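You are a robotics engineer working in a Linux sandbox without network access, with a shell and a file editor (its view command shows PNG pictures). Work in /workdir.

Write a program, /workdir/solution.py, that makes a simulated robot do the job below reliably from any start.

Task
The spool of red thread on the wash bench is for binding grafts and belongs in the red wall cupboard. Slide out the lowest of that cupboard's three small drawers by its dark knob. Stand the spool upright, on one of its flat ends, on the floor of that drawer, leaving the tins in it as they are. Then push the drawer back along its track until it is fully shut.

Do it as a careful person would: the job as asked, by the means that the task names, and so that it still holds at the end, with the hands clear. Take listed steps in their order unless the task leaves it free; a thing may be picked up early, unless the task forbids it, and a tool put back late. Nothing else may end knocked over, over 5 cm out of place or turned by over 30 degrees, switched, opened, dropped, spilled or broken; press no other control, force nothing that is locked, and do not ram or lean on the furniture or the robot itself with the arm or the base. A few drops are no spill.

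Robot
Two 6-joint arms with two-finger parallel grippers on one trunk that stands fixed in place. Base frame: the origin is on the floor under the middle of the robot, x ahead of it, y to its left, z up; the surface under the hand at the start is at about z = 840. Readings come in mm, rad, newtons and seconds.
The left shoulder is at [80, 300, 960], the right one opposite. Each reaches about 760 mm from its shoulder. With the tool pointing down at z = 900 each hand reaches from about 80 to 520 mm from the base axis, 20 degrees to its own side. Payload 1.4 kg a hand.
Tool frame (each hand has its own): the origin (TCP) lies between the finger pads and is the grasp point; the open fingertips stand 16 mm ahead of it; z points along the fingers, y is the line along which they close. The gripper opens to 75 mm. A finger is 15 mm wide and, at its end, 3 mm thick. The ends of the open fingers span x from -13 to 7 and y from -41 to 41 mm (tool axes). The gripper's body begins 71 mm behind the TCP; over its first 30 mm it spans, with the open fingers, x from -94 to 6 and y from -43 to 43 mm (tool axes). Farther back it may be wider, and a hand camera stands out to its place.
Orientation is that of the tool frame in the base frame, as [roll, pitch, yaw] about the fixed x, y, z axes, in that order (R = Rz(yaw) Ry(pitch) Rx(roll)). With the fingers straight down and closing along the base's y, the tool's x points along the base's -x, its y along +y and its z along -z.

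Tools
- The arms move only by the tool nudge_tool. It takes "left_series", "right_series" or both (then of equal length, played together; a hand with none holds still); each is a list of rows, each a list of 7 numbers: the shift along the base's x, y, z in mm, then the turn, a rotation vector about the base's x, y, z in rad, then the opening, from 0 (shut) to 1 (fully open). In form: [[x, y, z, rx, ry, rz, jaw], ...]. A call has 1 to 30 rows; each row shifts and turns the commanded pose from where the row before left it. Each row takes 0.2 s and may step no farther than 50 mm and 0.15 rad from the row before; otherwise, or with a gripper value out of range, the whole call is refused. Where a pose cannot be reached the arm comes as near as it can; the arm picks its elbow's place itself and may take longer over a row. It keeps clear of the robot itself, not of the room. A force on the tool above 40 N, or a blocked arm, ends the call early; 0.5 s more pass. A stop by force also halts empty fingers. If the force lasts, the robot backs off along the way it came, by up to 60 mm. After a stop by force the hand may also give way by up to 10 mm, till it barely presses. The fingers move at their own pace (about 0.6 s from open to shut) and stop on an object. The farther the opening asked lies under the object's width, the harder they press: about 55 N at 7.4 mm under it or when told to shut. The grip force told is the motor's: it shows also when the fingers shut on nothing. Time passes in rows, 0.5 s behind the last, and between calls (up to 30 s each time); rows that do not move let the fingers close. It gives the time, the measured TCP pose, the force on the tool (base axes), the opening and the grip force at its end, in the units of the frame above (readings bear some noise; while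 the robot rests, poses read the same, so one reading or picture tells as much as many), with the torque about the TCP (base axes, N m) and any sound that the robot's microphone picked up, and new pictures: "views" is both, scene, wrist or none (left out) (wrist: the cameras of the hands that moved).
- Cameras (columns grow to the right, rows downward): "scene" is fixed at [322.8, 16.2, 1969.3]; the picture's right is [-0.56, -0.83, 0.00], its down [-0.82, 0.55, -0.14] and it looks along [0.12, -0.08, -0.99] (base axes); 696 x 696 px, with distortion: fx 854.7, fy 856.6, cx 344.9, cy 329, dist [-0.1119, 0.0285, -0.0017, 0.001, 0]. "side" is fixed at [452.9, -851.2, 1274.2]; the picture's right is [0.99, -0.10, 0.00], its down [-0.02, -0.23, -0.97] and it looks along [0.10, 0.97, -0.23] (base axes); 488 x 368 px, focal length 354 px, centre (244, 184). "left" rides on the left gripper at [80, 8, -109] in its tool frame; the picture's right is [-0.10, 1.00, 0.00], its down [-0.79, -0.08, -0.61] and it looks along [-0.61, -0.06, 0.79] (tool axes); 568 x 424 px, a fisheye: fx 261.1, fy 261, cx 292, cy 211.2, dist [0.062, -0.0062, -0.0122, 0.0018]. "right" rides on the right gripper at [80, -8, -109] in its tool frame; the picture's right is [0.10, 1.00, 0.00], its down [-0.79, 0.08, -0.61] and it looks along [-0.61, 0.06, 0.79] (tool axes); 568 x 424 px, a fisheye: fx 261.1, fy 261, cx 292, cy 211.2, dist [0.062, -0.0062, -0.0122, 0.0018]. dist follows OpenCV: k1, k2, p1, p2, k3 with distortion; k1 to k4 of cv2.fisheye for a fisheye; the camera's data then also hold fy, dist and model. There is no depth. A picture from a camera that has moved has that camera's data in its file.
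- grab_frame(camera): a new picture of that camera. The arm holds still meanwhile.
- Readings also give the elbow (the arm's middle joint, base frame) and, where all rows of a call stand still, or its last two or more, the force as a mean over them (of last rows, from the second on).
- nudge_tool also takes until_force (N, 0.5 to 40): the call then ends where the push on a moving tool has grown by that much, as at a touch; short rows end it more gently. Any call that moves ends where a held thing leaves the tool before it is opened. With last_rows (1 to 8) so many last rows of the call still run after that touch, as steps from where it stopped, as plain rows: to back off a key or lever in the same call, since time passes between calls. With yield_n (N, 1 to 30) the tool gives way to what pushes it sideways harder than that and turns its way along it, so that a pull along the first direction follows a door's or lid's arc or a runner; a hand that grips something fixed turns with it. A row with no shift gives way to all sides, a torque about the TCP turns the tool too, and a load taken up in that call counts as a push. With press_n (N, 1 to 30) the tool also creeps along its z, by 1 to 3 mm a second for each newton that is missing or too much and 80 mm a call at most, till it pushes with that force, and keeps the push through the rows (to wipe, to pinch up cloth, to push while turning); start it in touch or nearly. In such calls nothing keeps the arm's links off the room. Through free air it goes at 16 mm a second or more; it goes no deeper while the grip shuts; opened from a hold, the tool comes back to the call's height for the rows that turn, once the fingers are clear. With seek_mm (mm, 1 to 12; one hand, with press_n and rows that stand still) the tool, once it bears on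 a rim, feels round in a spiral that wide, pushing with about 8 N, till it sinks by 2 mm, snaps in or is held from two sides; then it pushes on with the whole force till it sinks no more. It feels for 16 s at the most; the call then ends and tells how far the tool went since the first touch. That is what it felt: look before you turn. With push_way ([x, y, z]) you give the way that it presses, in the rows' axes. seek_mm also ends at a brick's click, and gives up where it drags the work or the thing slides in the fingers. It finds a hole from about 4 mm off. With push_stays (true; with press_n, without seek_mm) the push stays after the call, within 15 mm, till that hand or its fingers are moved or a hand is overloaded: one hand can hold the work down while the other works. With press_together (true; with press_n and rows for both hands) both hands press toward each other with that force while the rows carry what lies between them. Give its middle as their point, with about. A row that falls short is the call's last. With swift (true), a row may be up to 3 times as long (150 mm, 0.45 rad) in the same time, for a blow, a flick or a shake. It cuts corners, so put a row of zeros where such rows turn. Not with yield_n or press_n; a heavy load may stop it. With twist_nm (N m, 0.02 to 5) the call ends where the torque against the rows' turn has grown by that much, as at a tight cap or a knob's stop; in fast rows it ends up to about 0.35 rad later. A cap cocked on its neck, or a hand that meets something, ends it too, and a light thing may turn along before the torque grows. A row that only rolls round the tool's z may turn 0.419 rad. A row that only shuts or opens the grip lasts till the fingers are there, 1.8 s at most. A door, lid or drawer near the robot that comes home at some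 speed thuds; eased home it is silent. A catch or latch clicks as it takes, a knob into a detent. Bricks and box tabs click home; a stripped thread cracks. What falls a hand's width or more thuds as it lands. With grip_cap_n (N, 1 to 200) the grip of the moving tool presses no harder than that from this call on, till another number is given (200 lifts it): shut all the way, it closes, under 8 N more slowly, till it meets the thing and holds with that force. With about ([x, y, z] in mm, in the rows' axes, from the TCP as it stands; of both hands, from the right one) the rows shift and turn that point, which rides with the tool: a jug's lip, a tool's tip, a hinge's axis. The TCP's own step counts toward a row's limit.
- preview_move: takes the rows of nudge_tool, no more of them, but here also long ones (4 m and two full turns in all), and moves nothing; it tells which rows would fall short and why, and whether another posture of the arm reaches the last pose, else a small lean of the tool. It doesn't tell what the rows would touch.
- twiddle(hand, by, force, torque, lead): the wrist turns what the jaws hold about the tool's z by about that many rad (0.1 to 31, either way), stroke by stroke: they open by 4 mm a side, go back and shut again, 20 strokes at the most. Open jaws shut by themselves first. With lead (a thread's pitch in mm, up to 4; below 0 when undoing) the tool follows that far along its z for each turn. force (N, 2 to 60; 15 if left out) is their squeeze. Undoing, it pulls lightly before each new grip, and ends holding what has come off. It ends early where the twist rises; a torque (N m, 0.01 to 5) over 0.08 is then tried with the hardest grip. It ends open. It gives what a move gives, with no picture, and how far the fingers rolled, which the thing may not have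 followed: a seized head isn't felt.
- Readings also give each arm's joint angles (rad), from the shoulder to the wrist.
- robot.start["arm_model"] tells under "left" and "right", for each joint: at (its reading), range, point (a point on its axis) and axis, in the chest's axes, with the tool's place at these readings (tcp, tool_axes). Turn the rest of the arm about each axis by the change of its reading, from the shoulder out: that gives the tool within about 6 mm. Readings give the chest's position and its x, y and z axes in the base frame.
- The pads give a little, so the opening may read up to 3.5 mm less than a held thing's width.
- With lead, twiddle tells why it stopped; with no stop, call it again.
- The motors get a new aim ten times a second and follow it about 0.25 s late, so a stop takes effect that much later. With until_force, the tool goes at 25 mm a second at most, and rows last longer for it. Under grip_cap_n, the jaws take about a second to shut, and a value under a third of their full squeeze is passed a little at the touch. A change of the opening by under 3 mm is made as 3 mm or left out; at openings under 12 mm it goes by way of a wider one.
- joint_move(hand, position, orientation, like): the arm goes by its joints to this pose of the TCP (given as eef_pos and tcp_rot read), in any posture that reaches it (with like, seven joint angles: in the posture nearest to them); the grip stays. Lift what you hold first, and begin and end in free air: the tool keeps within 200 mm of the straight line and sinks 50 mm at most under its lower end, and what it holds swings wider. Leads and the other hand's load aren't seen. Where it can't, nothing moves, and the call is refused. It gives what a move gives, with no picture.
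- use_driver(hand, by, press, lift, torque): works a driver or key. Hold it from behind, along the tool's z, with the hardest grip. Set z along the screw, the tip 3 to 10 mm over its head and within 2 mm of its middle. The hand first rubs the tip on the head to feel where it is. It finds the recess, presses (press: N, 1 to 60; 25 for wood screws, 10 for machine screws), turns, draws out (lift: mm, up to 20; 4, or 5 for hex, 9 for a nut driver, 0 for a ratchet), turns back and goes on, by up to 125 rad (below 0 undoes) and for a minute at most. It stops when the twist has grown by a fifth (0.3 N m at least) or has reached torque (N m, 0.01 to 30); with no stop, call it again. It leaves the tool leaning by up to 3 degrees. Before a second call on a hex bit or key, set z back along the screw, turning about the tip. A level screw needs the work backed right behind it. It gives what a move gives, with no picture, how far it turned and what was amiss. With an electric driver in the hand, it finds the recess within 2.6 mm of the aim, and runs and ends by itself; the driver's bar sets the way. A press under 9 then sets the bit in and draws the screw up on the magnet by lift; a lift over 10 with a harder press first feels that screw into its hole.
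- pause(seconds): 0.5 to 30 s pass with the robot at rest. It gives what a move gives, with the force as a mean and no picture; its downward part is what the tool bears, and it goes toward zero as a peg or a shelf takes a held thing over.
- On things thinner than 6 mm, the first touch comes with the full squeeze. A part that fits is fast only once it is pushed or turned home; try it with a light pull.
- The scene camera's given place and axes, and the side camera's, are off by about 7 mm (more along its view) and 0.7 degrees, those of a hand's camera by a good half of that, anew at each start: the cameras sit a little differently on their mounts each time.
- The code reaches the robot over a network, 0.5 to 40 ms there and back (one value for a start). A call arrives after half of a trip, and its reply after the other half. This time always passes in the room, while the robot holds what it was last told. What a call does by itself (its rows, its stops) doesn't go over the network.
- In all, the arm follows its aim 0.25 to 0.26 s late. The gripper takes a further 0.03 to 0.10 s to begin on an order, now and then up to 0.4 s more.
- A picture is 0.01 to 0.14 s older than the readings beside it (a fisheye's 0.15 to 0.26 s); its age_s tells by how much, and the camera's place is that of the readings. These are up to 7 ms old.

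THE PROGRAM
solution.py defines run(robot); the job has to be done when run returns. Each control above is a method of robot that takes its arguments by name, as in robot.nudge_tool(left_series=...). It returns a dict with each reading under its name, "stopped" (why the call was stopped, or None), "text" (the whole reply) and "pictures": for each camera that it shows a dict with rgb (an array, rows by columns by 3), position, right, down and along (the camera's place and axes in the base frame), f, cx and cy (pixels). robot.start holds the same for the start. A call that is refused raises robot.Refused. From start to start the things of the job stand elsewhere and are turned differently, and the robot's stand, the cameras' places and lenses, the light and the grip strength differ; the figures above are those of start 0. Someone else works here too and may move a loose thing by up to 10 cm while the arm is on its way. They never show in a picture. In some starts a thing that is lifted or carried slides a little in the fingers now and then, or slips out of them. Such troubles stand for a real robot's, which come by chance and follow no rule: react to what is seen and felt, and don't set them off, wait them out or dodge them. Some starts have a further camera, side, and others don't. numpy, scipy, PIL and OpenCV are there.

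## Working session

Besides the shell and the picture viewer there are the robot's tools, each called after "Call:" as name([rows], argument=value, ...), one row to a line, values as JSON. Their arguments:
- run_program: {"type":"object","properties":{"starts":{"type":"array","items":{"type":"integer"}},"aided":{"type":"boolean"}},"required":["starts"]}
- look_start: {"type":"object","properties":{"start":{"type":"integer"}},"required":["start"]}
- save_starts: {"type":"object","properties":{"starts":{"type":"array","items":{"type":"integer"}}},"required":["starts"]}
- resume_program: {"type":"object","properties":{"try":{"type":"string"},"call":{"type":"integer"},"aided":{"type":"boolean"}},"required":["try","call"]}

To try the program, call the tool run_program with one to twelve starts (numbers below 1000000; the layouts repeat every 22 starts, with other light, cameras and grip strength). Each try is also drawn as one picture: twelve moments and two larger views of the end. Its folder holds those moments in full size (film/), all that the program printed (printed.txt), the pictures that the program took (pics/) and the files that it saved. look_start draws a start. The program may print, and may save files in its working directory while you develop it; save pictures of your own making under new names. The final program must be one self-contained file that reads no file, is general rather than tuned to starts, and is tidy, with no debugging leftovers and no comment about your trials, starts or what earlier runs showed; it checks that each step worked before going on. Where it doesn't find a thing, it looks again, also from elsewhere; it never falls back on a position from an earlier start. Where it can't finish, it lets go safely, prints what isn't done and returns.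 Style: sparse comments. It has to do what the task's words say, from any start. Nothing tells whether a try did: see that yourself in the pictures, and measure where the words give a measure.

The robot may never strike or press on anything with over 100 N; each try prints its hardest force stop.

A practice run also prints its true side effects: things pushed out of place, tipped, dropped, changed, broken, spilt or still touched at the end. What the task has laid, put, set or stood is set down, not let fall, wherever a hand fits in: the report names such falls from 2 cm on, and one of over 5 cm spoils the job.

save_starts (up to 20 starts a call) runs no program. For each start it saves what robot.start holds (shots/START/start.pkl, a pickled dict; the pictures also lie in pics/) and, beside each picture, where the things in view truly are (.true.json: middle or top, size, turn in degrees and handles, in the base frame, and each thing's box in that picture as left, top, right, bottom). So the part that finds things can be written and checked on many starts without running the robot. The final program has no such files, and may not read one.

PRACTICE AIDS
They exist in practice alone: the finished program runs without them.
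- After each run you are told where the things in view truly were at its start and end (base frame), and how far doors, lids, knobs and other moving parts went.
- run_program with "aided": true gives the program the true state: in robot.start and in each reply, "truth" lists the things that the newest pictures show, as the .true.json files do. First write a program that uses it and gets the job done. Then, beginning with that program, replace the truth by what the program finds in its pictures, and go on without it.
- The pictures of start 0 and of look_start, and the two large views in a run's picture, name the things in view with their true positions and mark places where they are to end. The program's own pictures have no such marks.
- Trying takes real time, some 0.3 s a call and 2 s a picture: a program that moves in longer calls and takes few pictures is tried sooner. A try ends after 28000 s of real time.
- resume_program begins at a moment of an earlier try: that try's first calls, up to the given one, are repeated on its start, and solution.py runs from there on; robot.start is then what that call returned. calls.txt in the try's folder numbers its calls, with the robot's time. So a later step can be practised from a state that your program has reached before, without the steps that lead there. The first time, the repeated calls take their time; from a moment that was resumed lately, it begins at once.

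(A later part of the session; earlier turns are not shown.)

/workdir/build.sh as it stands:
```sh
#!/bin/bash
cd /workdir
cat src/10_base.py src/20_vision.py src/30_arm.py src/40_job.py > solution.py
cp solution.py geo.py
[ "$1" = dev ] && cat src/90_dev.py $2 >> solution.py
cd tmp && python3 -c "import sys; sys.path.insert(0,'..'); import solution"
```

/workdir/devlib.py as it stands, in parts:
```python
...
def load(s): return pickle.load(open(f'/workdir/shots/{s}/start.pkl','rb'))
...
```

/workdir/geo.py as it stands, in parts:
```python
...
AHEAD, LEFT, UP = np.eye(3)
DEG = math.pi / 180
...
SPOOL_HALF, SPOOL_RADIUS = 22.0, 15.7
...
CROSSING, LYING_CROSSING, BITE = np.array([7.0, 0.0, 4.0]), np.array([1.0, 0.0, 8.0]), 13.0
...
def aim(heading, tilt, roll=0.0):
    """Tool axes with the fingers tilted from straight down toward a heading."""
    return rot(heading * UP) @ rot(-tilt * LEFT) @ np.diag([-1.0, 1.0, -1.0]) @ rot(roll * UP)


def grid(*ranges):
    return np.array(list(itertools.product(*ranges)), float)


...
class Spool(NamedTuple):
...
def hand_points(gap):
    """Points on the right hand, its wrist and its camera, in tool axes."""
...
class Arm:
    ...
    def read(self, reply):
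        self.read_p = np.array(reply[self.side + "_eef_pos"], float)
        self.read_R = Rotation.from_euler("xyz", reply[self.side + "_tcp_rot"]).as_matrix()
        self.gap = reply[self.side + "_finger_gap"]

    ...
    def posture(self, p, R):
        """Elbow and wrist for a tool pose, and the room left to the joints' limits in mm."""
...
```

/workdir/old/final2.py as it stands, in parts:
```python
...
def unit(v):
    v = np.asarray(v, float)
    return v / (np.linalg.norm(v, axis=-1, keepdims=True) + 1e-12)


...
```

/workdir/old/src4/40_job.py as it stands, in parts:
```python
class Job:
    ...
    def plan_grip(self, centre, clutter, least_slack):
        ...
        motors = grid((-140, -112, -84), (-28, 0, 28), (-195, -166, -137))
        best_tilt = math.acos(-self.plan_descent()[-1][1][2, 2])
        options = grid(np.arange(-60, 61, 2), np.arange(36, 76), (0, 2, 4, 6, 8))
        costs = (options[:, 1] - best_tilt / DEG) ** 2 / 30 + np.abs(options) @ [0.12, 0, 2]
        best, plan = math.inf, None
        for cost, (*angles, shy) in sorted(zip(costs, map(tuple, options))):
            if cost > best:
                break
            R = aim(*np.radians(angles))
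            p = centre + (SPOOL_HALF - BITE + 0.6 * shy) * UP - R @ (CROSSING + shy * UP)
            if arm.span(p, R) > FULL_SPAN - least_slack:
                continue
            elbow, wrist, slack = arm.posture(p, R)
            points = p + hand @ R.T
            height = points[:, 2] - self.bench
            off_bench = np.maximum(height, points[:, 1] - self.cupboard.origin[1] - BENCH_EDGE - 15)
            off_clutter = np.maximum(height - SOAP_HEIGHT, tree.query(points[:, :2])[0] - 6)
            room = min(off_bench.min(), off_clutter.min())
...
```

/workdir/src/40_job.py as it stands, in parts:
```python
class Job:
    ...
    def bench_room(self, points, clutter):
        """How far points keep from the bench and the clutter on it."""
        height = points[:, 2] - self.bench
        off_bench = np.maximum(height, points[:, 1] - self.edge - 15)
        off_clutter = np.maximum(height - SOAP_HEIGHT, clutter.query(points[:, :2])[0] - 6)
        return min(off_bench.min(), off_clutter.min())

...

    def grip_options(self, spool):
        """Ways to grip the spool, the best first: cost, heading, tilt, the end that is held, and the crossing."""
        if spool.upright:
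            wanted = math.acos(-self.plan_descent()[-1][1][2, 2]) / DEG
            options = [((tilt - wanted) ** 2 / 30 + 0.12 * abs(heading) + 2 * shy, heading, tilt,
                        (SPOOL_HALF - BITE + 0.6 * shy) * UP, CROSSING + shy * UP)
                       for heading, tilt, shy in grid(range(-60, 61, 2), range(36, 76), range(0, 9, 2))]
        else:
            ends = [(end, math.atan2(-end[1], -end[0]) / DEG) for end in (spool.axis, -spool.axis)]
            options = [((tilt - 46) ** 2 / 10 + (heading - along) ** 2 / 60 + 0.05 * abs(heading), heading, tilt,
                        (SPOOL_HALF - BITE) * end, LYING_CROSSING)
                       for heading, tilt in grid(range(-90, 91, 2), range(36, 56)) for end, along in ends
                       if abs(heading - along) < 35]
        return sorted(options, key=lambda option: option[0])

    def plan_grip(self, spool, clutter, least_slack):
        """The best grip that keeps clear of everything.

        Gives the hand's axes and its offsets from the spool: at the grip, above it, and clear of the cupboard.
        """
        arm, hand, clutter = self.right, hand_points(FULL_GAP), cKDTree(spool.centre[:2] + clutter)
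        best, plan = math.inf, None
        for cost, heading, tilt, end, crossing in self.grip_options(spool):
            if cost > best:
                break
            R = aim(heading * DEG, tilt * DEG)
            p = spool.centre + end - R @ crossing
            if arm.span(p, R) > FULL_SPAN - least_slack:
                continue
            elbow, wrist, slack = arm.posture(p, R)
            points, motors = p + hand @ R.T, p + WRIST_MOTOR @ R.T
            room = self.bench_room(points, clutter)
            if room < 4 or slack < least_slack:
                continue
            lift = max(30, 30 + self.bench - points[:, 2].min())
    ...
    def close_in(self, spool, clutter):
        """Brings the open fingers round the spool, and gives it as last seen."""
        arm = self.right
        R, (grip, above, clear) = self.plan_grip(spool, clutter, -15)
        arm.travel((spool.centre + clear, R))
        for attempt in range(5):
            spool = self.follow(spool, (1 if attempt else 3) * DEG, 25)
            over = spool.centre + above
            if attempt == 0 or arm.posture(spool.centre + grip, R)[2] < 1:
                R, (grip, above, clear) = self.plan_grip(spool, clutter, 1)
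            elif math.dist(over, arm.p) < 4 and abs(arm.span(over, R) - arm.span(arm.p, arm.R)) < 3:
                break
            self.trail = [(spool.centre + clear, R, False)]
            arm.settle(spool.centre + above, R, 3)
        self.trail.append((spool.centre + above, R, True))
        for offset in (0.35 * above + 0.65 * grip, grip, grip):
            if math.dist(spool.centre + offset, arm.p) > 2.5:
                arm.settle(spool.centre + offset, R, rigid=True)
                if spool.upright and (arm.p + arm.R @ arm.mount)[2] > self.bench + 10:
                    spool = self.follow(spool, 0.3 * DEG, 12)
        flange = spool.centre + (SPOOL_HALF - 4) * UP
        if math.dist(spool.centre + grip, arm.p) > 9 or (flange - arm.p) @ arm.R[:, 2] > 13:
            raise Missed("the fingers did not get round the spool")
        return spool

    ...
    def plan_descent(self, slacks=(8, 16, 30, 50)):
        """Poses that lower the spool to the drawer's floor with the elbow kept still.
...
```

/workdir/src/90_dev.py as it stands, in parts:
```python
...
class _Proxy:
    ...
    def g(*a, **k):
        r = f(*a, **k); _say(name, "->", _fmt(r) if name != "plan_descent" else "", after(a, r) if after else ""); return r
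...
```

```bash
cd /workdir && python3 - <<'E'
p='src/40_job.py'
s=open(p).read()
def rep(a,b):
    global s
    assert s.count(a)==1,a
    s=s.replace(a,b)
i=s.index('    def grip_options'); j=s.index('    def plan_grip')
s=s[:i]+'''    def grip_options(self, spool):
        """Ways to grip the spool, the best first: cost, the hand's angles, the end that is held, and the crossing.

        Rolling the hand swings its camera up from the bench, so that it can reach out flatter and farther.
        """
        if spool.upright:
            wanted = math.acos(-self.plan_descent()[-1][1][2, 2]) / DEG
            options = [((tilt - wanted) ** 2 / 30 + 0.12 * abs(heading) + 2 * shy, (heading, tilt, 0),
                        (SPOOL_HALF - BITE + 0.6 * shy) * UP, CROSSING + shy * UP)
                       for heading, tilt, shy in grid(range(-60, 61, 2), range(36, 76), range(0, 9, 2))]
            options += [(120 + abs(roll) + 0.12 * abs(heading) + 3 * shy, (heading, tilt, roll),
                         (SPOOL_HALF - BITE + 6 - abs(roll) / 6) * UP, CROSSING + shy * UP)
                        for heading, tilt, roll, shy in
                        grid(range(-24, 25, 4), range(56, 85), range(-45, 46, 5), range(0, 7, 2))]
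        else:
            ends = [(end, math.atan2(-end[1], -end[0]) / DEG) for end in (spool.axis, -spool.axis)]
            options = [((tilt - 46) ** 2 / 10 + (heading - along) ** 2 / 60 + 0.05 * abs(heading), (heading, tilt, 0),
                        (SPOOL_HALF - BITE) * end, LYING_CROSSING)
                       for heading, tilt in grid(range(-90, 91, 2), range(36, 56)) for end, along in ends
                       if abs(heading - along) < 35]
        return sorted(options, key=lambda option: option[0])

'''+s[j:]
rep('''        for cost, heading, tilt, end, crossing in self.grip_options(spool):''','''        for cost, angles, end, crossing in self.grip_options(spool):''')
rep('''            R = aim(heading * DEG, tilt * DEG)
            p = spool.centre + end''','''            R = aim(*np.radians(angles))
            p = spool.centre + end''')
open(p,'w').write(s)
E
./build.sh dev; cat > t_roll.py <<'E'
import numpy as np,geo as G,devlib as D,math,time
from scipy.spatial import cKDTree
class R: start=D.load(0)
j=G.Job(R()); j.leaves=cKDTree([[0,0]]); j.lane=-93
for knob,pts in (((592.5,20),[(790,-226),(800,-226),(810,-226),(820,-226),(830,-226)]),((642.5,20),[(779,-270),(790,-270),(800,-270),(808,-266),(815,-270),(822,-270),(832,-275)]),((592.5,-30),[(779,-279),(790,-330),(805,-330),(815,-330)])):
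    j.cupboard.origin=np.array([*knob,1157.]); j.cupboard.out=158
    for x,y in pts:
        sp=G.Spool(np.array([x,y,862.]),G.UP); t=time.time()
        try:
            M,(g,a,c)=j.plan_grip(sp,np.array([[-500,0.]]),1)
            p=sp.centre+g; P=p+G.hand_points(75)@M.T
            print(knob,x,y,'h%.0f t%.0f r%.0f'%(math.degrees(math.atan2(M[1,2],M[0,2])),math.degrees(math.acos(-M[2,2])),math.degrees(math.atan2(M[2,1],-M[2,0]))),g.round(1),'room %.1f low %.1f slack %.1f'%(j.bench_room(P,cKDTree([[0,0]])),P[:,2].min()-j.bench,j.right.posture(p,M)[2]),'%.1fs'%(time.time()-t))
        except G.Failed as e: print(knob,x,y,'no','%.1fs'%(time.time()-t))
E
python3 t_roll.py
```

```text
(592.5, 20) 790 -226 h6 t64 r0 [-7.7 -0.8 25.4] room 5.6 low 5.6 slack 2.0 1.3s
(592.5, 20) 800 -226 h-24 t76 r30 [-3.6 -2.2 16.8] room 6.4 low -31.3 slack 7.7 5.1s
(592.5, 20) 810 -226 h-24 t81 r35 [-4.4 -2.4 15.5] room 5.3 low -41.6 slack 7.9 4.6s
(592.5, 20) 820 -226 h-20 t80 r35 [-9.7 -0.7 16.6] room 4.4 low -38.1 slack 6.4 3.8s
(592.5, 20) 830 -226 no 3.0s
(642.5, 20) 779 -270 h0 t62 r0 [-7.3  0.  25.6] room 11.4 low 11.4 slack 9.2 1.1s
(642.5, 20) 790 -270 h2 t63 r0 [-7.5 -0.3 25.5] room 8.5 low 8.5 slack 1.9 1.4s
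(642.5, 20) 800 -270 h12 t66 r-35 [-7.5  2.5 18.5] room 7.5 low 7.5 slack 7.6 5.9s
(642.5, 20) 808 -266 h12 t67 r-35 [-7.6  2.5 18.4] room 6.3 low 6.3 slack 2.2 5.0s
(642.5, 20) 815 -270 no 4.2s
(642.5, 20) 822 -270 no 3.6s
(642.5, 20) 832 -275 no 3.1s
(592.5, -30) 779 -279 h4 t62 r0 [-7.3 -0.5 25.6] room 11.4 low 11.4 slack 9.6 1.1s
(592.5, -30) 790 -330 h-2 t63 r0 [-7.5  0.3 25.5] room 8.5 low 8.5 slack 1.9 1.4s
(592.5, -30) 805 -330 h8 t67 r-35 [-7.5  3.  18.4] room 6.3 low 6.3 slack 5.4 5.2s
(592.5, -30) 815 -330 no 4.5s
```

Call:
run_program(starts=[5024,303], aided=true)

```text
start 5024: the program ran to its end; ended at 182 s after 118 calls; force stops 0; side effects: none; picture: runs/035_start5024/film.png
truly, at the start (base frame, mm): grafting drawer middle [692.0, 20.0, 1158.0], slid to 0.0 (shut 0.0, open 158.0); thread spool middle [727.0, -216.0, 862.0], turned -89.0 degrees; soap tablet middle [483.0, -305.0, 849.0], turned -78.0 degrees; soap tablet middle [483.0, -250.0, 849.0], turned -90.0 degrees; soap tablet middle [553.0, -305.0, 849.0], turned -54.0 degrees; soap tablet middle [553.0, -250.0, 849.0], turned -66.0 degrees; well pump switch middle [476.0, 375.0, 752.0], turned to -30.0 degrees (shut -30.0, open 30.0); priming cock middle [515.0, 482.0, 830.0], turned to -0.0 degrees (shut 0.0, open 90.0); peg drawer middle [523.0, -406.0, 702.0], slid to 0.0 (shut 0.0, open 360.0); dish cloth middle [440.0, -566.0, 841.0], its own corners [[308.0, -494.0, 841.0], [309.0, -498.0, 843.0], [569.0, -498.0, 843.0], [570.0, -497.0, 841.0]], 53% lying open; pot of basil middle [710.0, -471.0, 965.0], turned -90.0 degrees
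truly, at the end (base frame, mm): grafting drawer middle [692.0, 20.0, 1158.0], slid to 0.0 (shut 0.0, open 158.0); thread spool middle [716.0, -77.0, 1161.0], turned -116.0 degrees; soap tablet middle [483.0, -305.0, 849.0], turned -78.0 degrees; soap tablet middle [483.0, -250.0, 849.0], turned -90.0 degrees; soap tablet middle [553.0, -305.0, 849.0], turned -54.0 degrees; soap tablet middle [553.0, -250.0, 849.0], turned -66.0 degrees; dish cloth middle [440.0, -566.0, 841.0], its own corners [[308.0, -494.0, 841.0], [309.0, -498.0, 843.0], [569.0, -498.0, 843.0], [570.0, -497.0, 841.0]], 53% lying open; pot of basil middle [710.0, -471.0, 965.0], turned -90.0 degrees; plant tag drawer middle [692.0, 20.0, 1247.0], slid to 0.0 (shut 0.0, open 158.0); well pump switch middle [476.0, 375.0, 752.0], turned to -30.0 degrees (shut -30.0, open 30.0); priming cock middle [515.0, 482.0, 830.0], turned to -0.0 degrees (shut 0.0, open 90.0); raffia drawer middle [692.0, 20.0, 1335.0], slid to 0.0 (shut 0.0, open 158.0); button drawer middle [736.0, -283.0, 1276.0], slid to 0.0 (shut 0.0, open 115.0); elastic drawer middle [736.0, -398.0, 1276.0], slid to 0.0 (shut 0.0, open 115.0)
truly, parts that move: grafting drawer slides from 0 (shut) to 158 (open) mm: 0 at the start, 0 to 158.4 on the way, 0 at the end; well pump switch turns from -30 (shut) to 30 (open) degrees: -30 at the start, -30 to -30 on the way, -30 at the end; priming cock turns from 0 (shut) to 90 (open) degrees: -0 at the start, -0 to -0 on the way, -0 at the end; peg drawer slides from 0 (shut) to 360 (open) mm: 0 at the start, 0 to 0 on the way, 0 at the end; plant tag drawer slides from 0 (shut) to 158 (open) mm: 0 at the start, 0 to 0 on the way, 0 at the end; raffia drawer slides from 0 (shut) to 158 (open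) mm: 0 at the start, 0 to 0 on the way, 0 at the end; button drawer slides from 0 (shut) to 115 (open) mm: 0 at the start, 0 to 0 on the way, 0 at the end; elastic drawer slides from 0 (shut) to 115 (open) mm: 0 at the start, 0 to 0 on the way, 0 at the end
Done: the spool stands in the drawer, and that is shut.

start 303: the program ran to its end; ended at 171 s after 109 calls; force stops 0; side effects: none; picture: runs/035_start303/film.png
truly, at the start (base frame, mm): grafting drawer middle [742.0, 20.0, 1158.0], slid to 0.0 (shut 0.0, open 158.0); thread spool middle [750.0, -241.0, 862.0], turned -160.0 degrees; soap tablet middle [583.0, -305.0, 849.0], turned -78.0 degrees; soap tablet middle [583.0, -250.0, 849.0], turned -90.0 degrees; well pump switch middle [526.0, 375.0, 752.0], turned to -30.0 degrees (shut -30.0, open 30.0); priming cock middle [565.0, 482.0, 830.0], turned to -0.0 degrees (shut 0.0, open 90.0); soap tablet middle [653.0, -305.0, 849.0], turned -54.0 degrees; soap tablet middle [653.0, -250.0, 849.0], turned -66.0 degrees; peg drawer middle [573.0, -406.0, 702.0], slid to 0.0 (shut 0.0, open 360.0); dish cloth middle [490.0, -566.0, 841.0], its own corners [[358.0, -494.0, 841.0], [359.0, -498.0, 843.0], [619.0, -498.0, 843.0], [620.0, -497.0, 841.0]], 53% lying open; pot of basil middle [760.0, -471.0, 965.0], turned -90.0 degrees
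truly, at the end (base frame, mm): grafting drawer middle [742.0, 20.0, 1158.0], slid to 0.0 (shut 0.0, open 158.0); thread spool middle [771.0, -75.0, 1161.0], turned -144.0 degrees; soap tablet middle [583.0, -305.0, 849.0], turned -78.0 degrees; soap tablet middle [583.0, -250.0, 849.0], turned -90.0 degrees; dish cloth middle [490.0, -566.0, 841.0], its own corners [[358.0, -494.0, 841.0], [359.0, -498.0, 843.0], [619.0, -498.0, 843.0], [620.0, -497.0, 841.0]], 53% lying open; soap tablet middle [653.0, -305.0, 849.0], turned -54.0 degrees; soap tablet middle [653.0, -250.0, 849.0], turned -66.0 degrees; peg drawer middle [573.0, -406.0, 702.0], slid to 0.0 (shut 0.0, open 360.0); well pump switch middle [526.0, 375.0, 752.0], turned to -30.0 degrees (shut -30.0, open 30.0); pot of basil middle [760.0, -471.0, 965.0], turned -90.0 degrees; plant tag drawer middle [742.0, 20.0, 1247.0], slid to 0.0 (shut 0.0, open 158.0); priming cock middle [565.0, 482.0, 830.0], turned to -0.0 degrees (shut 0.0, open 90.0)
truly, parts that move: grafting drawer slides from 0 (shut) to 158 (open) mm: 0 at the start, 0 to 158.4 on the way, 0 at the end; well pump switch turns from -30 (shut) to 30 (open) degrees: -30 at the start, -30 to -30 on the way, -30 at the end; priming cock turns from 0 (shut) to 90 (open) degrees: -0 at the start, -0 to -0 on the way, -0 at the end; peg drawer slides from 0 (shut) to 360 (open) mm: 0 at the start, 0 to 0 on the way, 0 at the end; plant tag drawer slides from 0 (shut) to 158 (open) mm: 0 at the start, 0 to 0 on the way, 0 at the end; raffia drawer slides from 0 (shut) to 158 (open) mm: 0 at the start, 0 to 0 on the way, 0 at the end; button drawer slides from 0 (shut) to 115 (open) mm: 0 at the start, 0 to 0 on the way, 0 at the end; elastic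 drawer slides from 0 (shut) to 115 (open) mm: 0 at the start, 0 to 0 on the way, 0 at the end
Done: the spool stands in the drawer, and that is shut.
```

```bash
cd /workdir; for s in 5024 303; do echo == $s; grep "plan_grip\|RAISED\|check_hold\|#[0-9]* r \|grab_frame {'camera': 'right'\|close_in\|lower" runs/035_start$s/dev.txt | sed -n '7,200p' | awk '{print} /check_hold/{n++; if(n==1) exit}' | sed "s/grab_frame {'camera': 'right'}/look/" | cut -c1-130 | tail -24; done
```

```text
== 5024
62   #36 r 10 p [696.4, -254.1, 937.6] F [-5.2, 0.3, -0.6] gap 74.9  []
62   #37 look [([727.0, -216.0, 862.0], 0)] [158.4]
62 plan_grip -> (R(h30 t59 r0), [[  0.2   0.1  17.1] [ -5.   -2.9  47.1] [-29.3 -46.9  72.1]]) 
65   #38 r 8 p [721.1, -221.6, 920.4] F [-2.8, -1.6, 0.8] gap 74.9  []
66   #39 r 2 p [721.4, -220.7, 918.9] F [-2.4, -0.8, 1.0] gap 74.9  []
67   #40 r 2 p [720.9, -219.6, 912.5] F [-6.1, -0.6, 1.4] gap 74.9  []
67   #41 look [([727.0, -216.0, 862.0], 0)] [158.4]
68   #42 r 4 p [724.2, -214.9, 891.0] F [-5.1, -0.4, -0.6] gap 74.9  []
69   #43 r 2 p [727.7, -214.4, 895.0] F [-1.2, -0.8, 1.5] gap 74.9  []
69   #44 look [([727.0, -216.0, 862.0], 0)] [158.4]
70   #45 r 3 p [729.8, -213.3, 889.3] F [-3.4, -0.2, 1.4] gap 74.9  []
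71   #46 r 2 p [729.7, -212.9, 887.5] F [-10.1, -1.2, 1.3] gap 74.9  []
71   #47 look [([727.0, -216.0, 862.0], 0)] [158.4]
72   #48 r 2 p [729.7, -213.0, 887.5] F [-2.6, -0.9, 1.0] gap 74.9  []
73   #49 r 2 p [730.0, -212.7, 886.5] F [6.5, 0.5, 0.7] gap 74.9  []
73   #50 look [([727.0, -216.0, 862.0], 0)] [158.4]
73 close_in -> ([ 726.5 -213.2  861.9], [0. 0. 1.]) 
75   #51 r 4 p [729.0, -212.9, 884.0] F [-5.8, 0.0, 0.9] gap 30.0  []
77   #52 r 7 p [722.5, -215.0, 897.8] F [7.1, -0.5, -2.1] gap 30.0  []
78   #53 r 4 p [720.0, -215.7, 906.1] F [-3.9, -0.2, -1.4] gap 30.0  []
80   #54 r 3 p [719.8, -215.4, 910.2] F [5.2, 0.2, -1.6] gap 30.0  []
81   #55 r 6 p [692.7, -261.4, 939.0] F [7.2, 0.1, -0.3] gap 30.0  []
81   #56 look [([690.0, -261.0, 917.0], 1)] [158.4]
81 check_hold -> None [15.4  0.6  6.1] axis tilt 61.3 roll 0.3
== 303
56 plan_grip -> (R(h-18 t59 r0), [[  0.2  -0.1  17.1] [ -5.2   1.7  47.1] [-31.9 -19.6  72.1]]) 
60   #34 r 12 p [718.4, -264.0, 945.2] F [-7.0, -1.5, -0.6] gap 75.1  []
60   #35 look [([750.0, -241.0, 862.0], 0)] [158.4]
60 plan_grip -> (R(h-18 t59 r0), [[  0.2  -0.1  17.1] [ -5.6   1.8  47.1] [-32.3 -19.5  72.1]]) 
64   #36 r 6 p [740.6, -241.0, 931.2] F [-8.2, -1.9, -0.9] gap 75.1  []
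65   #37 r 2 p [742.6, -239.8, 927.0] F [-16.4, -2.8, 0.0] gap 75.1  []
65   #38 look [([750.0, -241.0, 862.0], 0)] [158.4]
66   #39 r 2 p [747.4, -241.3, 929.8] F [-9.1, -1.3, -0.9] gap 75.1  []
66   #40 look [([750.0, -241.0, 862.0], 0)] [158.4]
67   #41 r 4 p [750.3, -244.0, 907.8] F [-8.7, -1.6, 0.0] gap 75.1  []
67   #42 look [([750.0, -241.0, 862.0], 0)] [158.4]
68   #43 r 3 p [754.1, -246.7, 900.8] F [3.3, 0.3, 0.7] gap 75.1  []
69   #44 r 2 p [757.2, -248.6, 901.0] F [-2.9, 0.4, 1.3] gap 75.1  []
70   #45 r 2 p [757.1, -249.0, 897.5] F [-5.0, -0.7, 1.6] gap 75.1  []
70   #46 look [([750.0, -241.0, 862.0], 0)] [158.4]
70 close_in -> ([ 754.9 -249.8  861.7], [0. 0. 1.]) 
72   #47 r 4 p [757.4, -248.9, 897.5] F [2.1, 1.3, 0.7] gap 29.3  []
74   #48 r 7 p [750.0, -246.2, 907.9] F [3.4, 0.6, -2.0] gap 29.3  []
75   #49 r 4 p [748.6, -247.1, 919.5] F [-0.2, -0.8, -2.5] gap 29.3  []
76   #50 r 3 p [748.2, -244.3, 926.1] F [2.5, 1.1, -1.8] gap 29.3  []
78   #51 r 5 p [716.0, -261.9, 952.5] F [0.1, 0.1, -1.0] gap 29.3  []
78   #52 look [([717.0, -259.0, 919.0], 1)] [158.4]
78 check_hold -> None [14.9 -0.   6.3] axis tilt 58.9 roll 0.7
```

```bash
cd /workdir; sed -n 30,58p runs/034_start5024/calls.txt | awk '{printf "%s:%s:%s  ",$1,$2,substr($4,1,1)}'; echo; sed -n 30,50p runs/015_start303/calls.txt | awk '{printf "%s:%s:%s  ",$1,$2,substr($4,1,1)}'; echo; grep "grab_frame {'camera': 'right'\|#[0-9]* r " runs/015_start303/dev.txt | sed -n 3,14p | cut -c1-110
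cat > src/92_resume.py <<'E'


# ---- rig: goes on from a moment with the drawer open
class _Resumed:
    def __init__(s, r):
        s.r, s.Refused = r, r.Refused
        s.start = dict(r.pause(seconds=0.5))
        s.start["chest position"] = [0, 0, 960.0]
        s.start["pictures"] = {k: r.grab_frame(camera=k)["pictures"][k] for k in ("left", "right")}
        s.truth = r.grab_frame(camera="scene")["truth"]
    def __getattr__(s, n): return getattr(s.r, n)
_run2 = run
def _go(robot):
    job = Job(robot)
    job.bench = 840.0
    job.left_rest[0][2], job.right_rest[0][2] = 1090, 1030
    d = [t for t in robot.r.truth if t["name"] == "grafting drawer"][0]
    job.cupboard.origin, job.cupboard.out = np.array(d["centre"]) + [d["now"] - 99.5, 0, -1], 158.0
    job.find_cupboard = job.open_drawer = lambda: None
    print(job.run())
_run = _go
def run(robot):
    _run2(_Resumed(robot))
E
./build.sh dev src/92_resume.py
```

```text
30:53.3:n  31:53.3:g  32:56.4:n  33:56.5:g  34:59.5:n  35:59.5:g  36:61.9:n  37:62.8:n  38:63.7:n  39:63.8:g  40:65.4:n  41:69.3:n  42:70.2:n  43:70.3:g  44:73.2:n  45:73.3:g  46:77.3:n  47:77.3:g  48:83.2:n  49:84.1:n  50:84.2:g  51:87.1:n  52:87.1:g  53:91.2:n  54:91.2:g  55:97.0:n  56:97.9:n  57:101.0:n  58:101.1:g  
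30:55.0:n  31:55.0:g  32:58.5:n  33:58.5:g  34:63.0:n  35:63.9:n  36:63.9:g  37:66.9:n  38:66.9:g  39:71.1:n  40:71.1:g  41:76.8:n  42:77.8:n  43:77.8:g  44:80.8:n  45:80.9:g  46:84.7:n  47:85.6:n  48:85.7:g  49:88.6:n  50:88.7:g  
52   #29 grab_frame {'camera': 'right'} [([750.0, -241.0, 862.0], 0)] [158.4]
55   #30 r 12 p [595.1, -261.6, 968.9] F [-7.6, -0.7, -2.3] gap 75.1  []
55   #31 grab_frame {'camera': 'right'} [([750.0, -241.0, 862.0], 0)] [158.4]
58   #32 r 12 p [718.4, -264.6, 945.1] F [-7.5, -1.0, -1.3] gap 75.1  []
58   #33 grab_frame {'camera': 'right'} [([808.0, -266.0, 862.0], 0)] [158.4]
63   #34 r 19 p [403.3, -329.7, 1045.8] F [1.5, 0.5, 1.7] gap 75.1  []
64   #35 r 2 p [403.3, -329.7, 1045.7] F [2.2, -0.1, 0.9] gap 75.1  []
64   #36 grab_frame {'camera': 'right'} [([808.0, -266.0, 862.0], 0)] [158.4]
67   #37 r 12 p [594.3, -268.0, 984.4] F [-8.2, -1.2, -3.0] gap 75.1  []
67   #38 grab_frame {'camera': 'right'} [([808.0, -266.0, 862.0], 0)] [158.4]
71   #39 r 13 p [771.6, -310.2, 957.7] F [-6.9, 0.8, 0.5] gap 75.1  []
71   #40 grab_frame {'camera': 'right'} [([808.0, -266.0, 862.0], 0)] [158.4]
```

Call:
resume_program(try="034_start5024", call=42, aided=true)

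```text
start 5024: the program ran to its end; ended at 234 s after 100 calls; force stops 0; side effects: none; picture: runs/036_start5024/film.png
truly, at the start (base frame, mm): grafting drawer middle [692.0, 20.0, 1158.0], slid to 0.0 (shut 0.0, open 158.0); thread spool middle [727.0, -216.0, 862.0], turned -89.0 degrees; soap tablet middle [483.0, -305.0, 849.0], turned -78.0 degrees; soap tablet middle [483.0, -250.0, 849.0], turned -90.0 degrees; soap tablet middle [553.0, -305.0, 849.0], turned -54.0 degrees; soap tablet middle [553.0, -250.0, 849.0], turned -66.0 degrees; well pump switch middle [476.0, 375.0, 752.0], turned to -30.0 degrees (shut -30.0, open 30.0); priming cock middle [515.0, 482.0, 830.0], turned to -0.0 degrees (shut 0.0, open 90.0); peg drawer middle [523.0, -406.0, 702.0], slid to 0.0 (shut 0.0, open 360.0); dish cloth middle [440.0, -566.0, 841.0], its own corners [[308.0, -494.0, 841.0], [309.0, -498.0, 843.0], [569.0, -498.0, 843.0], [570.0, -497.0, 841.0]], 53% lying open; pot of basil middle [710.0, -471.0, 965.0], turned -90.0 degrees
truly, at the end (base frame, mm): grafting drawer middle [692.0, 20.0, 1158.0], slid to 0.0 (shut 0.0, open 158.0); thread spool middle [704.0, -85.0, 1161.0], turned -66.0 degrees; soap tablet middle [483.0, -305.0, 849.0], turned -78.0 degrees; soap tablet middle [483.0, -250.0, 849.0], turned -90.0 degrees; soap tablet middle [553.0, -305.0, 849.0], turned -54.0 degrees; soap tablet middle [553.0, -250.0, 849.0], turned -66.0 degrees; dish cloth middle [440.0, -566.0, 841.0], its own corners [[308.0, -494.0, 841.0], [309.0, -498.0, 843.0], [569.0, -498.0, 843.0], [570.0, -497.0, 841.0]], 53% lying open; peg drawer middle [523.0, -406.0, 702.0], slid to 0.0 (shut 0.0, open 360.0); pot of basil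 middle [710.0, -471.0, 965.0], turned -90.0 degrees; plant tag drawer middle [692.0, 20.0, 1247.0], slid to 0.0 (shut 0.0, open 158.0); well pump switch middle [476.0, 375.0, 752.0], turned to -30.0 degrees (shut -30.0, open 30.0); priming cock middle [515.0, 482.0, 830.0], turned to -0.0 degrees (shut 0.0, open 90.0); raffia drawer middle [692.0, 20.0, 1335.0], slid to 0.0 (shut 0.0, open 158.0); button drawer middle [736.0, -283.0, 1276.0], slid to 0.0 (shut 0.0, open 115.0); elastic drawer middle [736.0, -398.0, 1276.0], slid to 0.0 (shut 0.0, open 115.0)
truly, parts that move: grafting drawer slides from 0 (shut) to 158 (open) mm: 0 at the start, 0 to 158.4 on the way, 0 at the end; well pump switch turns from -30 (shut) to 30 (open) degrees: -30 at the start, -30 to -30 on the way, -30 at the end; priming cock turns from 0 (shut) to 90 (open) degrees: -0 at the start, -0 to -0 on the way, -0 at the end; peg drawer slides from 0 (shut) to 360 (open) mm: 0 at the start, 0 to 0 on the way, 0 at the end; plant tag drawer slides from 0 (shut) to 158 (open) mm: 0 at the start, 0 to 0 on the way, 0 at the end; raffia drawer slides from 0 (shut) to 158 (open) mm: 0 at the start, 0 to 0 on the way, 0 at the end; button drawer slides from 0 (shut) to 115 (open) mm: 0 at the start, 0 to 0 on the way, 0 at the end; elastic drawer slides from 0 (shut) to 115 (open) mm: 0 at the start, 0 to 0 on the way, 0 at the end
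[]
```

Call:
resume_program(try="015_start303", call=35, aided=true)

```text
start 303: the program ran to its end; ended at 260 s after 115 calls; force stops 0; side effects: none; picture: runs/037_start303/film.png
truly, at the start (base frame, mm): grafting drawer middle [742.0, 20.0, 1158.0], slid to 0.0 (shut 0.0, open 158.0); thread spool middle [750.0, -241.0, 862.0], turned -160.0 degrees; soap tablet middle [583.0, -305.0, 849.0], turned -78.0 degrees; soap tablet middle [583.0, -250.0, 849.0], turned -90.0 degrees; well pump switch middle [526.0, 375.0, 752.0], turned to -30.0 degrees (shut -30.0, open 30.0); priming cock middle [565.0, 482.0, 830.0], turned to -0.0 degrees (shut 0.0, open 90.0); soap tablet middle [653.0, -305.0, 849.0], turned -54.0 degrees; soap tablet middle [653.0, -250.0, 849.0], turned -66.0 degrees; peg drawer middle [573.0, -406.0, 702.0], slid to 0.0 (shut 0.0, open 360.0); dish cloth middle [490.0, -566.0, 841.0], its own corners [[358.0, -494.0, 841.0], [359.0, -498.0, 843.0], [619.0, -498.0, 843.0], [620.0, -497.0, 841.0]], 53% lying open; pot of basil middle [760.0, -471.0, 965.0], turned -90.0 degrees
truly, at the end (base frame, mm): grafting drawer middle [742.0, 20.0, 1158.0], slid to 0.0 (shut 0.0, open 158.0); thread spool middle [780.0, -74.0, 1161.0], turned -178.0 degrees; soap tablet middle [583.0, -305.0, 849.0], turned -78.0 degrees; soap tablet middle [583.0, -250.0, 849.0], turned -90.0 degrees; dish cloth middle [490.0, -566.0, 841.0], its own corners [[358.0, -494.0, 841.0], [359.0, -498.0, 843.0], [619.0, -498.0, 843.0], [620.0, -497.0, 841.0]], 53% lying open; soap tablet middle [653.0, -305.0, 849.0], turned -54.0 degrees; soap tablet middle [653.0, -250.0, 849.0], turned -66.0 degrees; peg drawer middle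 [573.0, -406.0, 702.0], slid to 0.0 (shut 0.0, open 360.0); well pump switch middle [526.0, 375.0, 752.0], turned to -30.0 degrees (shut -30.0, open 30.0); pot of basil middle [760.0, -471.0, 965.0], turned -90.0 degrees; plant tag drawer middle [742.0, 20.0, 1247.0], slid to 0.0 (shut 0.0, open 158.0); priming cock middle [565.0, 482.0, 830.0], turned to -0.0 degrees (shut 0.0, open 90.0)
truly, parts that move: grafting drawer slides from 0 (shut) to 158 (open) mm: 0 at the start, 0 to 158.4 on the way, 0 at the end; well pump switch turns from -30 (shut) to 30 (open) degrees: -30 at the start, -30 to -30 on the way, -30 at the end; priming cock turns from 0 (shut) to 90 (open) degrees: -0 at the start, -0 to -0 on the way, -0 at the end; peg drawer slides from 0 (shut) to 360 (open) mm: 0 at the start, 0 to 0 on the way, 0 at the end; plant tag drawer slides from 0 (shut) to 158 (open) mm: 0 at the start, 0 to 0 on the way, 0 at the end; raffia drawer slides from 0 (shut) to 158 (open) mm: 0 at the start, 0 to 0 on the way, 0 at the end; button drawer slides from 0 (shut) to 115 (open) mm: 0 at the start, 0 to 0 on the way, 0 at the end; elastic drawer slides from 0 (shut) to 115 (open) mm: 0 at the start, 0 to 0 on the way, 0 at the end
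[]
```

```bash
cd /workdir; for d in 036_start5024 037_start303; do echo == $d; grep "plan_grip\|RAISED\|check_hold\|#[0-9]* r \|grab_frame {'camera': 'right'\|close_in\|lower\|set_down" runs/$d/dev.txt | sed -n '5,200p' | awk '{print} /check_hold/{n++; if(n==1) exit}' | sed "s/grab_frame {'camera': 'right'}/look/; s/ \[158.4\]//; s/  \[\]//" | cut -c1-105 | tail -30; echo ..; grep "RAISED\|set_down\|check_hold\|lower" runs/$d/dev.txt | cut -c1-110; done
```

```text
== 036_start5024
93   #11 look [([810.0, -226.0, 862.0], 0)]
96   #12 r 12 p [579.1, -269.4, 972.6] F [-6.9, -0.8, -2.8] gap 74.9
96   #13 look [([810.0, -226.0, 862.0], 0)]
96 plan_grip -> (R(h8 t63 r0), [[ -7.4  -1.   25.5] [-12.2  -1.7  55.5] [-39.9 -35.6  80.5]]) 
100   #14 r 11 p [766.0, -252.9, 952.8] F [-9.3, -0.7, -1.4] gap 74.9
100   #15 look [([810.0, -226.0, 862.0], 0)]
100 plan_grip -> (R(h-24 t80 r35), [[ -4.3  -2.5  15.5] [ -7.9  -0.9  84.7] [-33.5 -19.5 109.7]]) 
112   #16 r 30 p [796.5, -230.5, 961.5] F [-15.2, -3.2, -0.4] gap 74.9
114   #17 r 8 p [799.5, -227.6, 963.2] F [-10.5, -2.9, -0.5] gap 74.9
115   #18 r 2 p [801.4, -226.7, 954.4] F [-10.0, -2.2, 1.1] gap 74.9
115   #19 look [([810.0, -226.0, 862.0], 0)]
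117   #20 r 7 p [804.7, -225.2, 911.4] F [-10.0, -1.8, 1.4] gap 74.9
118   #21 r 2 p [805.2, -224.8, 910.6] F [1.6, -0.1, 1.9] gap 74.9
119   #22 r 2 p [804.7, -224.5, 908.2] F [-0.5, 0.2, 0.3] gap 74.9
119   #23 look [([810.0, -226.0, 862.0], 0)]
121   #24 r 4 p [805.0, -224.2, 879.1] F [-1.7, -0.6, 2.3] gap 74.9
122   #25 r 2 p [805.3, -223.8, 878.4] F [5.6, 1.5, -0.9] gap 74.9
123   #26 r 2 p [805.3, -224.0, 878.8] F [4.6, 1.8, -1.6] gap 74.9
124   #27 r 2 p [805.3, -224.2, 878.9] F [8.9, 2.1, -1.2] gap 74.9
124   #28 r 2 p [805.2, -224.1, 879.5] F [9.2, 1.3, -2.3] gap 74.9
125   #29 r 2 p [804.9, -223.3, 879.4] F [0.3, -0.8, -1.5] gap 74.9
126   #30 r 2 p [804.8, -223.3, 880.1] F [0.9, 0.3, -3.1] gap 74.9
127   #31 r 2 p [805.4, -223.2, 886.6] F [17.3, 3.2, -4.2] gap 74.9
128   #32 r 2 p [805.5, -223.8, 886.1] F [6.3, 0.4, -2.1] gap 74.9
128 close_in -> ([ 807.3 -221.9  862. ], [0. 0. 1.]) 
130   #33 r 4 p [807.1, -224.3, 900.9] F [3.3, 0.4, -0.1] gap 30.0
134   #34 r 15 p [799.6, -225.1, 947.2] F [0.8, -0.4, -2.6] gap 30.0
135   #35 r 4 p [776.7, -242.5, 978.3] F [12.1, 1.1, 0.5] gap 30.0
135   #36 look [([783.0, -232.0, 950.0], 25)]
135 check_hold -> None [22.1 -2.9  2.9] axis tilt 73.6 roll 9.6
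..
88 RAISED Missed the spool did not stay in its place
135 check_hold -> None [22.1 -2.9  2.9] axis tilt 73.6 roll 9.6
147 check_hold -> None [22.3 -2.6  3. ] axis tilt 73.6 roll 9.9
149 check_hold -> None [22.1 -2.8  3. ] axis tilt 72.6 roll 9.6
152 check_hold -> None [22.2 -2.8  2.7] axis tilt 73.4 roll 9.8
168 lower -> None miss [-1.3 -2.3  2. ] [-0.  -0.1  0.3]
== 037_start303
116   #21 look [([808.0, -266.0, 862.0], 0)]
116 plan_grip -> (R(h12 t67 r-35), [[ -7.6   2.5  18.4] [-11.5   1.7  48.4] [-38.9 -34.2  73.4]]) 
127   #22 r 16 p [777.3, -299.4, 953.8] F [-9.1, 0.1, -0.1] gap 75.1
127   #23 look [([808.0, -266.0, 862.0], 0)]
127 plan_grip -> (R(h12 t67 r-35), [[ -7.6   2.5  18.4] [-11.6   1.6  48.4] [-39.  -34.2  73.4]]) 
136   #24 r 6 p [795.4, -276.9, 939.2] F [-9.3, -0.2, -0.5] gap 75.1
137   #25 r 2 p [799.3, -276.8, 936.1] F [-4.2, 0.1, 0.9] gap 75.1
138   #26 r 2 p [799.3, -275.7, 933.3] F [0.8, 0.4, 0.1] gap 75.1
138   #27 look [([808.0, -266.0, 862.0], 0)]
139   #28 r 2 p [802.3, -277.3, 935.2] F [-7.4, -0.6, -0.4] gap 75.1
139   #29 look [([808.0, -266.0, 862.0], 0)]
141   #30 r 4 p [805.8, -277.8, 917.2] F [-0.3, -0.8, 0.0] gap 75.1
141   #31 look [([808.0, -266.0, 862.0], 0)]
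142   #32 r 3 p [806.5, -277.9, 903.6] F [2.0, 0.3, 0.7] gap 75.1
143   #33 r 2 p [806.9, -277.8, 903.5] F [2.3, 0.3, 1.2] gap 75.1
144   #34 r 2 p [806.9, -278.0, 903.6] F [3.8, -0.6, -0.7] gap 75.1
145   #35 r 2 p [806.8, -278.0, 903.2] F [3.4, 0.1, -0.5] gap 75.1
146   #36 r 2 p [806.7, -277.5, 903.3] F [6.1, 0.6, -0.2] gap 75.1
147   #37 r 2 p [806.6, -277.7, 903.2] F [0.5, 1.1, -1.6] gap 75.1
148   #38 r 2 p [806.0, -277.7, 902.5] F [-3.7, -0.4, -1.2] gap 75.1
148   #39 look [([808.0, -266.0, 862.0], 0)]
149   #40 r 2 p [806.8, -278.2, 907.6] F [1.8, 0.3, 0.1] gap 75.1
149   #41 look [([808.0, -266.0, 862.0], 0)]
149 close_in -> ([ 816.4 -281.3  862. ], [0. 0. 1.]) 
151   #42 r 4 p [807.8, -276.8, 910.8] F [2.1, -0.4, -1.4] gap 29.7
153   #43 r 7 p [802.2, -277.1, 926.7] F [-4.7, -0.5, -2.6] gap 29.7
154   #44 r 3 p [802.0, -277.3, 934.2] F [-2.3, -0.3, -2.7] gap 29.7
155   #45 r 5 p [772.2, -309.8, 960.3] F [8.7, -0.7, -1.0] gap 29.7
155   #46 look [([782.0, -309.0, 920.0], 34)]
155 check_hold -> None [16.7 -0.9 11.8] axis tilt 65.1 roll 1.4
..
99 RAISED Failed the hand cannot reach the spool where it is
155 check_hold -> None [16.7 -0.9 11.8] axis tilt 65.1 roll 1.4
167 check_hold -> None [16.7 -0.7 11.7] axis tilt 65.1 roll 1.9
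169 check_hold -> None [16.7 -0.5 11.7] axis tilt 64.9 roll 2.2
171 check_hold -> None [10.9 -0.4  9.5] axis tilt 66.5 roll 0.7
196 lower -> None miss [3.1 1.2 5.2] [ 0.9 -1.   0.3]
```

```bash
cd /workdir; for d in 036_start5024 037_start303; do echo == $d; awk '/plan_grip/{buf=""} {buf=buf $0 "\n"} /close_in/{printf "%s", buf; exit}' runs/$d/dev.txt | grep "step\|spot_spool" | sed 's/mount.*//; s/(\[0. 0. 1.\])//; s/, \[0. 0. 1.\]//' | cut -c1-125 | tail -17; done; ls runs/036_start5024/film | head -20 | tr '\n' ' '
```

```text
== 036_start5024
114 step -> False miss [-2.9 -2.5 10.3] [-0.1 -0.5 -0.4]
115 step -> True miss [-1.  -1.6  1.5] [-0.1 -0.  -0.3]
115 spot_spool -> ([ 807.8 -222.8  862. ]) right bias [ 0.   0.  -6.3] twist [1.4 0.9 0. ] 
117 step -> False miss [ 2.4 -0.4  3.4] [ 0.2 -0.  -0.4]
118 step -> False miss [ 2.9 -0.   2.6] [ 0.2 -0.1 -0.1]
119 step -> True miss [2.4 0.3 0.2] [ 0.2 -0.1 -0.1]
119 spot_spool -> ([ 807.3 -221.9  862. ]) right bias [ 0.   0.  -6.7] twist [1.4 0.8 0. ] 
121 step -> False miss [ 2.1  0.2 -5.1] [ 0.1  0.6 -0.1]
122 step -> False miss [ 2.4  0.6 -5.8] [ 0.   0.3 -0. ]
123 step -> False miss [ 2.4  0.4 -5.4] [ 0.   0.3 -0. ]
124 step -> False miss [ 2.4  0.2 -5.3] [-0.1  0.2  0.1]
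124 step -> False miss [ 2.3  0.3 -4.7] [-0.1  0.3  0.1]
125 step -> False miss [ 2.   1.1 -4.8] [-0.1  0.4 -0.1]
126 step -> False miss [ 1.9  1.1 -4.1] [-0.2  0.3  0.1]
127 step -> False miss [2.5 1.2 2.4] [-0.1 -0.1 -0. ]
128 step -> True miss [2.6 0.6 1.9] [-0.1 -0.2 -0. ]
== 037_start303
137 step -> False miss [-0.  -1.4  3.4] [ 0.1 -0.3  0. ]
138 step -> True miss [-0.  -0.3  0.6] [ 0.1 -0.1  0.1]
138 spot_spool -> ([ 814.6 -277.3  862. ]) right bias [  0.    0.  -25.2] twist [-1.   4.3  0. ] 
139 step -> True miss [-0.6 -1.6 -0.3] [-0.  -0.1 -0.1]
139 spot_spool -> ([ 816. -279.  862.]) right bias [  0.    0.  -25.9] twist [-0.9  4.4  0. ] 
141 step -> True miss [-1.2 -1.   0.5] [ 0.1  0.2 -0.1]
141 spot_spool -> ([ 817.  -280.4  862. ]) right bias [  0.    0.  -25.9] twist [-1.   4.3  0. ] 
142 step -> False miss [-2.8 -0.  -2.7] [ 0.   0.3 -0.1]
143 step -> False miss [-2.4  0.1 -2.8] [-0.1  0.1 -0.2]
144 step -> False miss [-2.4 -0.1 -2.7] [-0.1  0.1 -0.3]
145 step -> False miss [-2.5 -0.1 -3.1] [0.  0.1 0. ]
146 step -> False miss [-2.6  0.4 -3. ] [0.  0.1 0. ]
147 step -> False miss [-2.7  0.2 -3.1] [0.1 0.2 0. ]
148 step -> False miss [-3.3  0.2 -3.8] [-0.2  0.4 -0.1]
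148 spot_spool -> ([ 816.3 -280.7  862. ]) right bias [  0.    0.  -26.7] twist [-0.9  4.3  0. ] 
149 step -> True miss [-1.8  0.   0.5] [-0.1 -0.  -0. ]
149 spot_spool -> ([ 816.4 -281.3  862. ]) right bias [  0.    0.  -26.4] twist [-0.9  4.3  0. ] 
00_0s.png 01_19s.png 02_39s.png 03_56s.png 04_71s.png 05_88s.png 06_100s.png 07_125s.png 08_149s.png 09_176s.png 10_201s.png 11_234s.png 
```

```bash
cd /workdir && python3 - <<'E'
p='src/40_job.py'
s=open(p).read()
def rep(a,b):
    global s
    assert s.count(a)==1,a
    s=s.replace(a,b)
rep('''            options += [(120 + abs(roll) + 0.12 * abs(heading) + 3 * shy, (heading, tilt, roll),
                         (SPOOL_HALF - BITE + 6 - abs(roll) / 6) * UP, CROSSING + shy * UP)
                        for heading, tilt, roll, shy in
                        grid(range(-24, 25, 4), range(56, 85), range(-45, 46, 5), range(0, 7, 2))]
''','''            options += [(tilt + abs(roll) + 0.12 * abs(heading) + 3 * shy + 60, (heading, tilt, roll),
                         (SPOOL_HALF - BITE) * UP, CROSSING + shy * UP)
                        for heading, tilt, roll, shy in
                        grid(range(-24, 25, 4), range(60, 85), (-40, -35, -30, 30, 35, 40), range(0, 9, 2))]
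''')
rep('''(0.35 * above + 0.65 * grip, grip, grip)''','''(grip + 10.5 * unit(above - grip), grip, grip)''')
open(p,'w').write(s)
E
cat > src/93_force.py <<'E'


# ---- rig: only rolled grips for a far spool
_go_ = Job.grip_options
def _only(s, spool):
    o = _go_(s, spool)
    return [k for k in o if abs(k[1][2]) >= 35 and k[1][1] >= 66 and k[3][2] >= 8] if spool.upright and spool.centre[0] > 700 else o
Job.grip_options = _only
E
./build.sh dev src/93_force.py; python3 t_roll.py
python3 -c "print([(s,s%22) for s in (607,629,613,635,611,602)])"
```

```text
(592.5, 20) 790 -226 h6 t64 r0 [-7.7 -0.8 25.4] room 5.6 low 5.6 slack 2.0 1.5s
(592.5, 20) 800 -226 h-24 t76 r30 [-3.6 -2.2 15.8] room 6.4 low -32.3 slack 7.7 3.1s
(592.5, 20) 810 -226 h-24 t80 r35 [-4.3 -2.5 15.3] room 6.0 low -39.4 slack 6.7 2.9s
(592.5, 20) 820 -226 h-20 t80 r35 [-11.5  -0.1  16.7] room 5.1 low -38.0 slack 8.1 2.6s
(592.5, 20) 830 -226 no 2.1s
(642.5, 20) 779 -270 h0 t62 r0 [-7.3  0.  25.6] room 11.4 low 11.4 slack 9.2 1.1s
(642.5, 20) 790 -270 h2 t63 r0 [-7.5 -0.3 25.5] room 8.5 low 8.5 slack 1.9 1.5s
(642.5, 20) 800 -270 h12 t66 r-35 [-7.5  2.5 18.3] room 7.3 low 7.3 slack 7.6 3.4s
(642.5, 20) 808 -266 h8 t69 r-40 [-8.   3.4 17.6] room 4.5 low 4.5 slack 8.1 3.2s
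(642.5, 20) 815 -270 h12 t69 r-40 [-10.    2.5  18.3] room 5.3 low 5.3 slack 4.2 2.8s
(642.5, 20) 822 -270 no 2.6s
(642.5, 20) 832 -275 no 2.1s
(592.5, -30) 779 -279 h4 t62 r0 [-7.3 -0.5 25.6] room 11.4 low 11.4 slack 9.6 1.2s
(592.5, -30) 790 -330 h-2 t63 r0 [-7.5  0.3 25.5] room 8.5 low 8.5 slack 1.9 1.6s
(592.5, -30) 805 -330 h8 t67 r-35 [-9.3  2.8 19. ] room 6.9 low 6.9 slack 7.2 3.4s
(592.5, -30) 815 -330 h8 t69 r-40 [-9.8  3.2 18.3] room 5.3 low 5.3 slack 4.2 2.9s
[(607, 13), (629, 13), (613, 19), (635, 19), (611, 17), (602, 8)]
```

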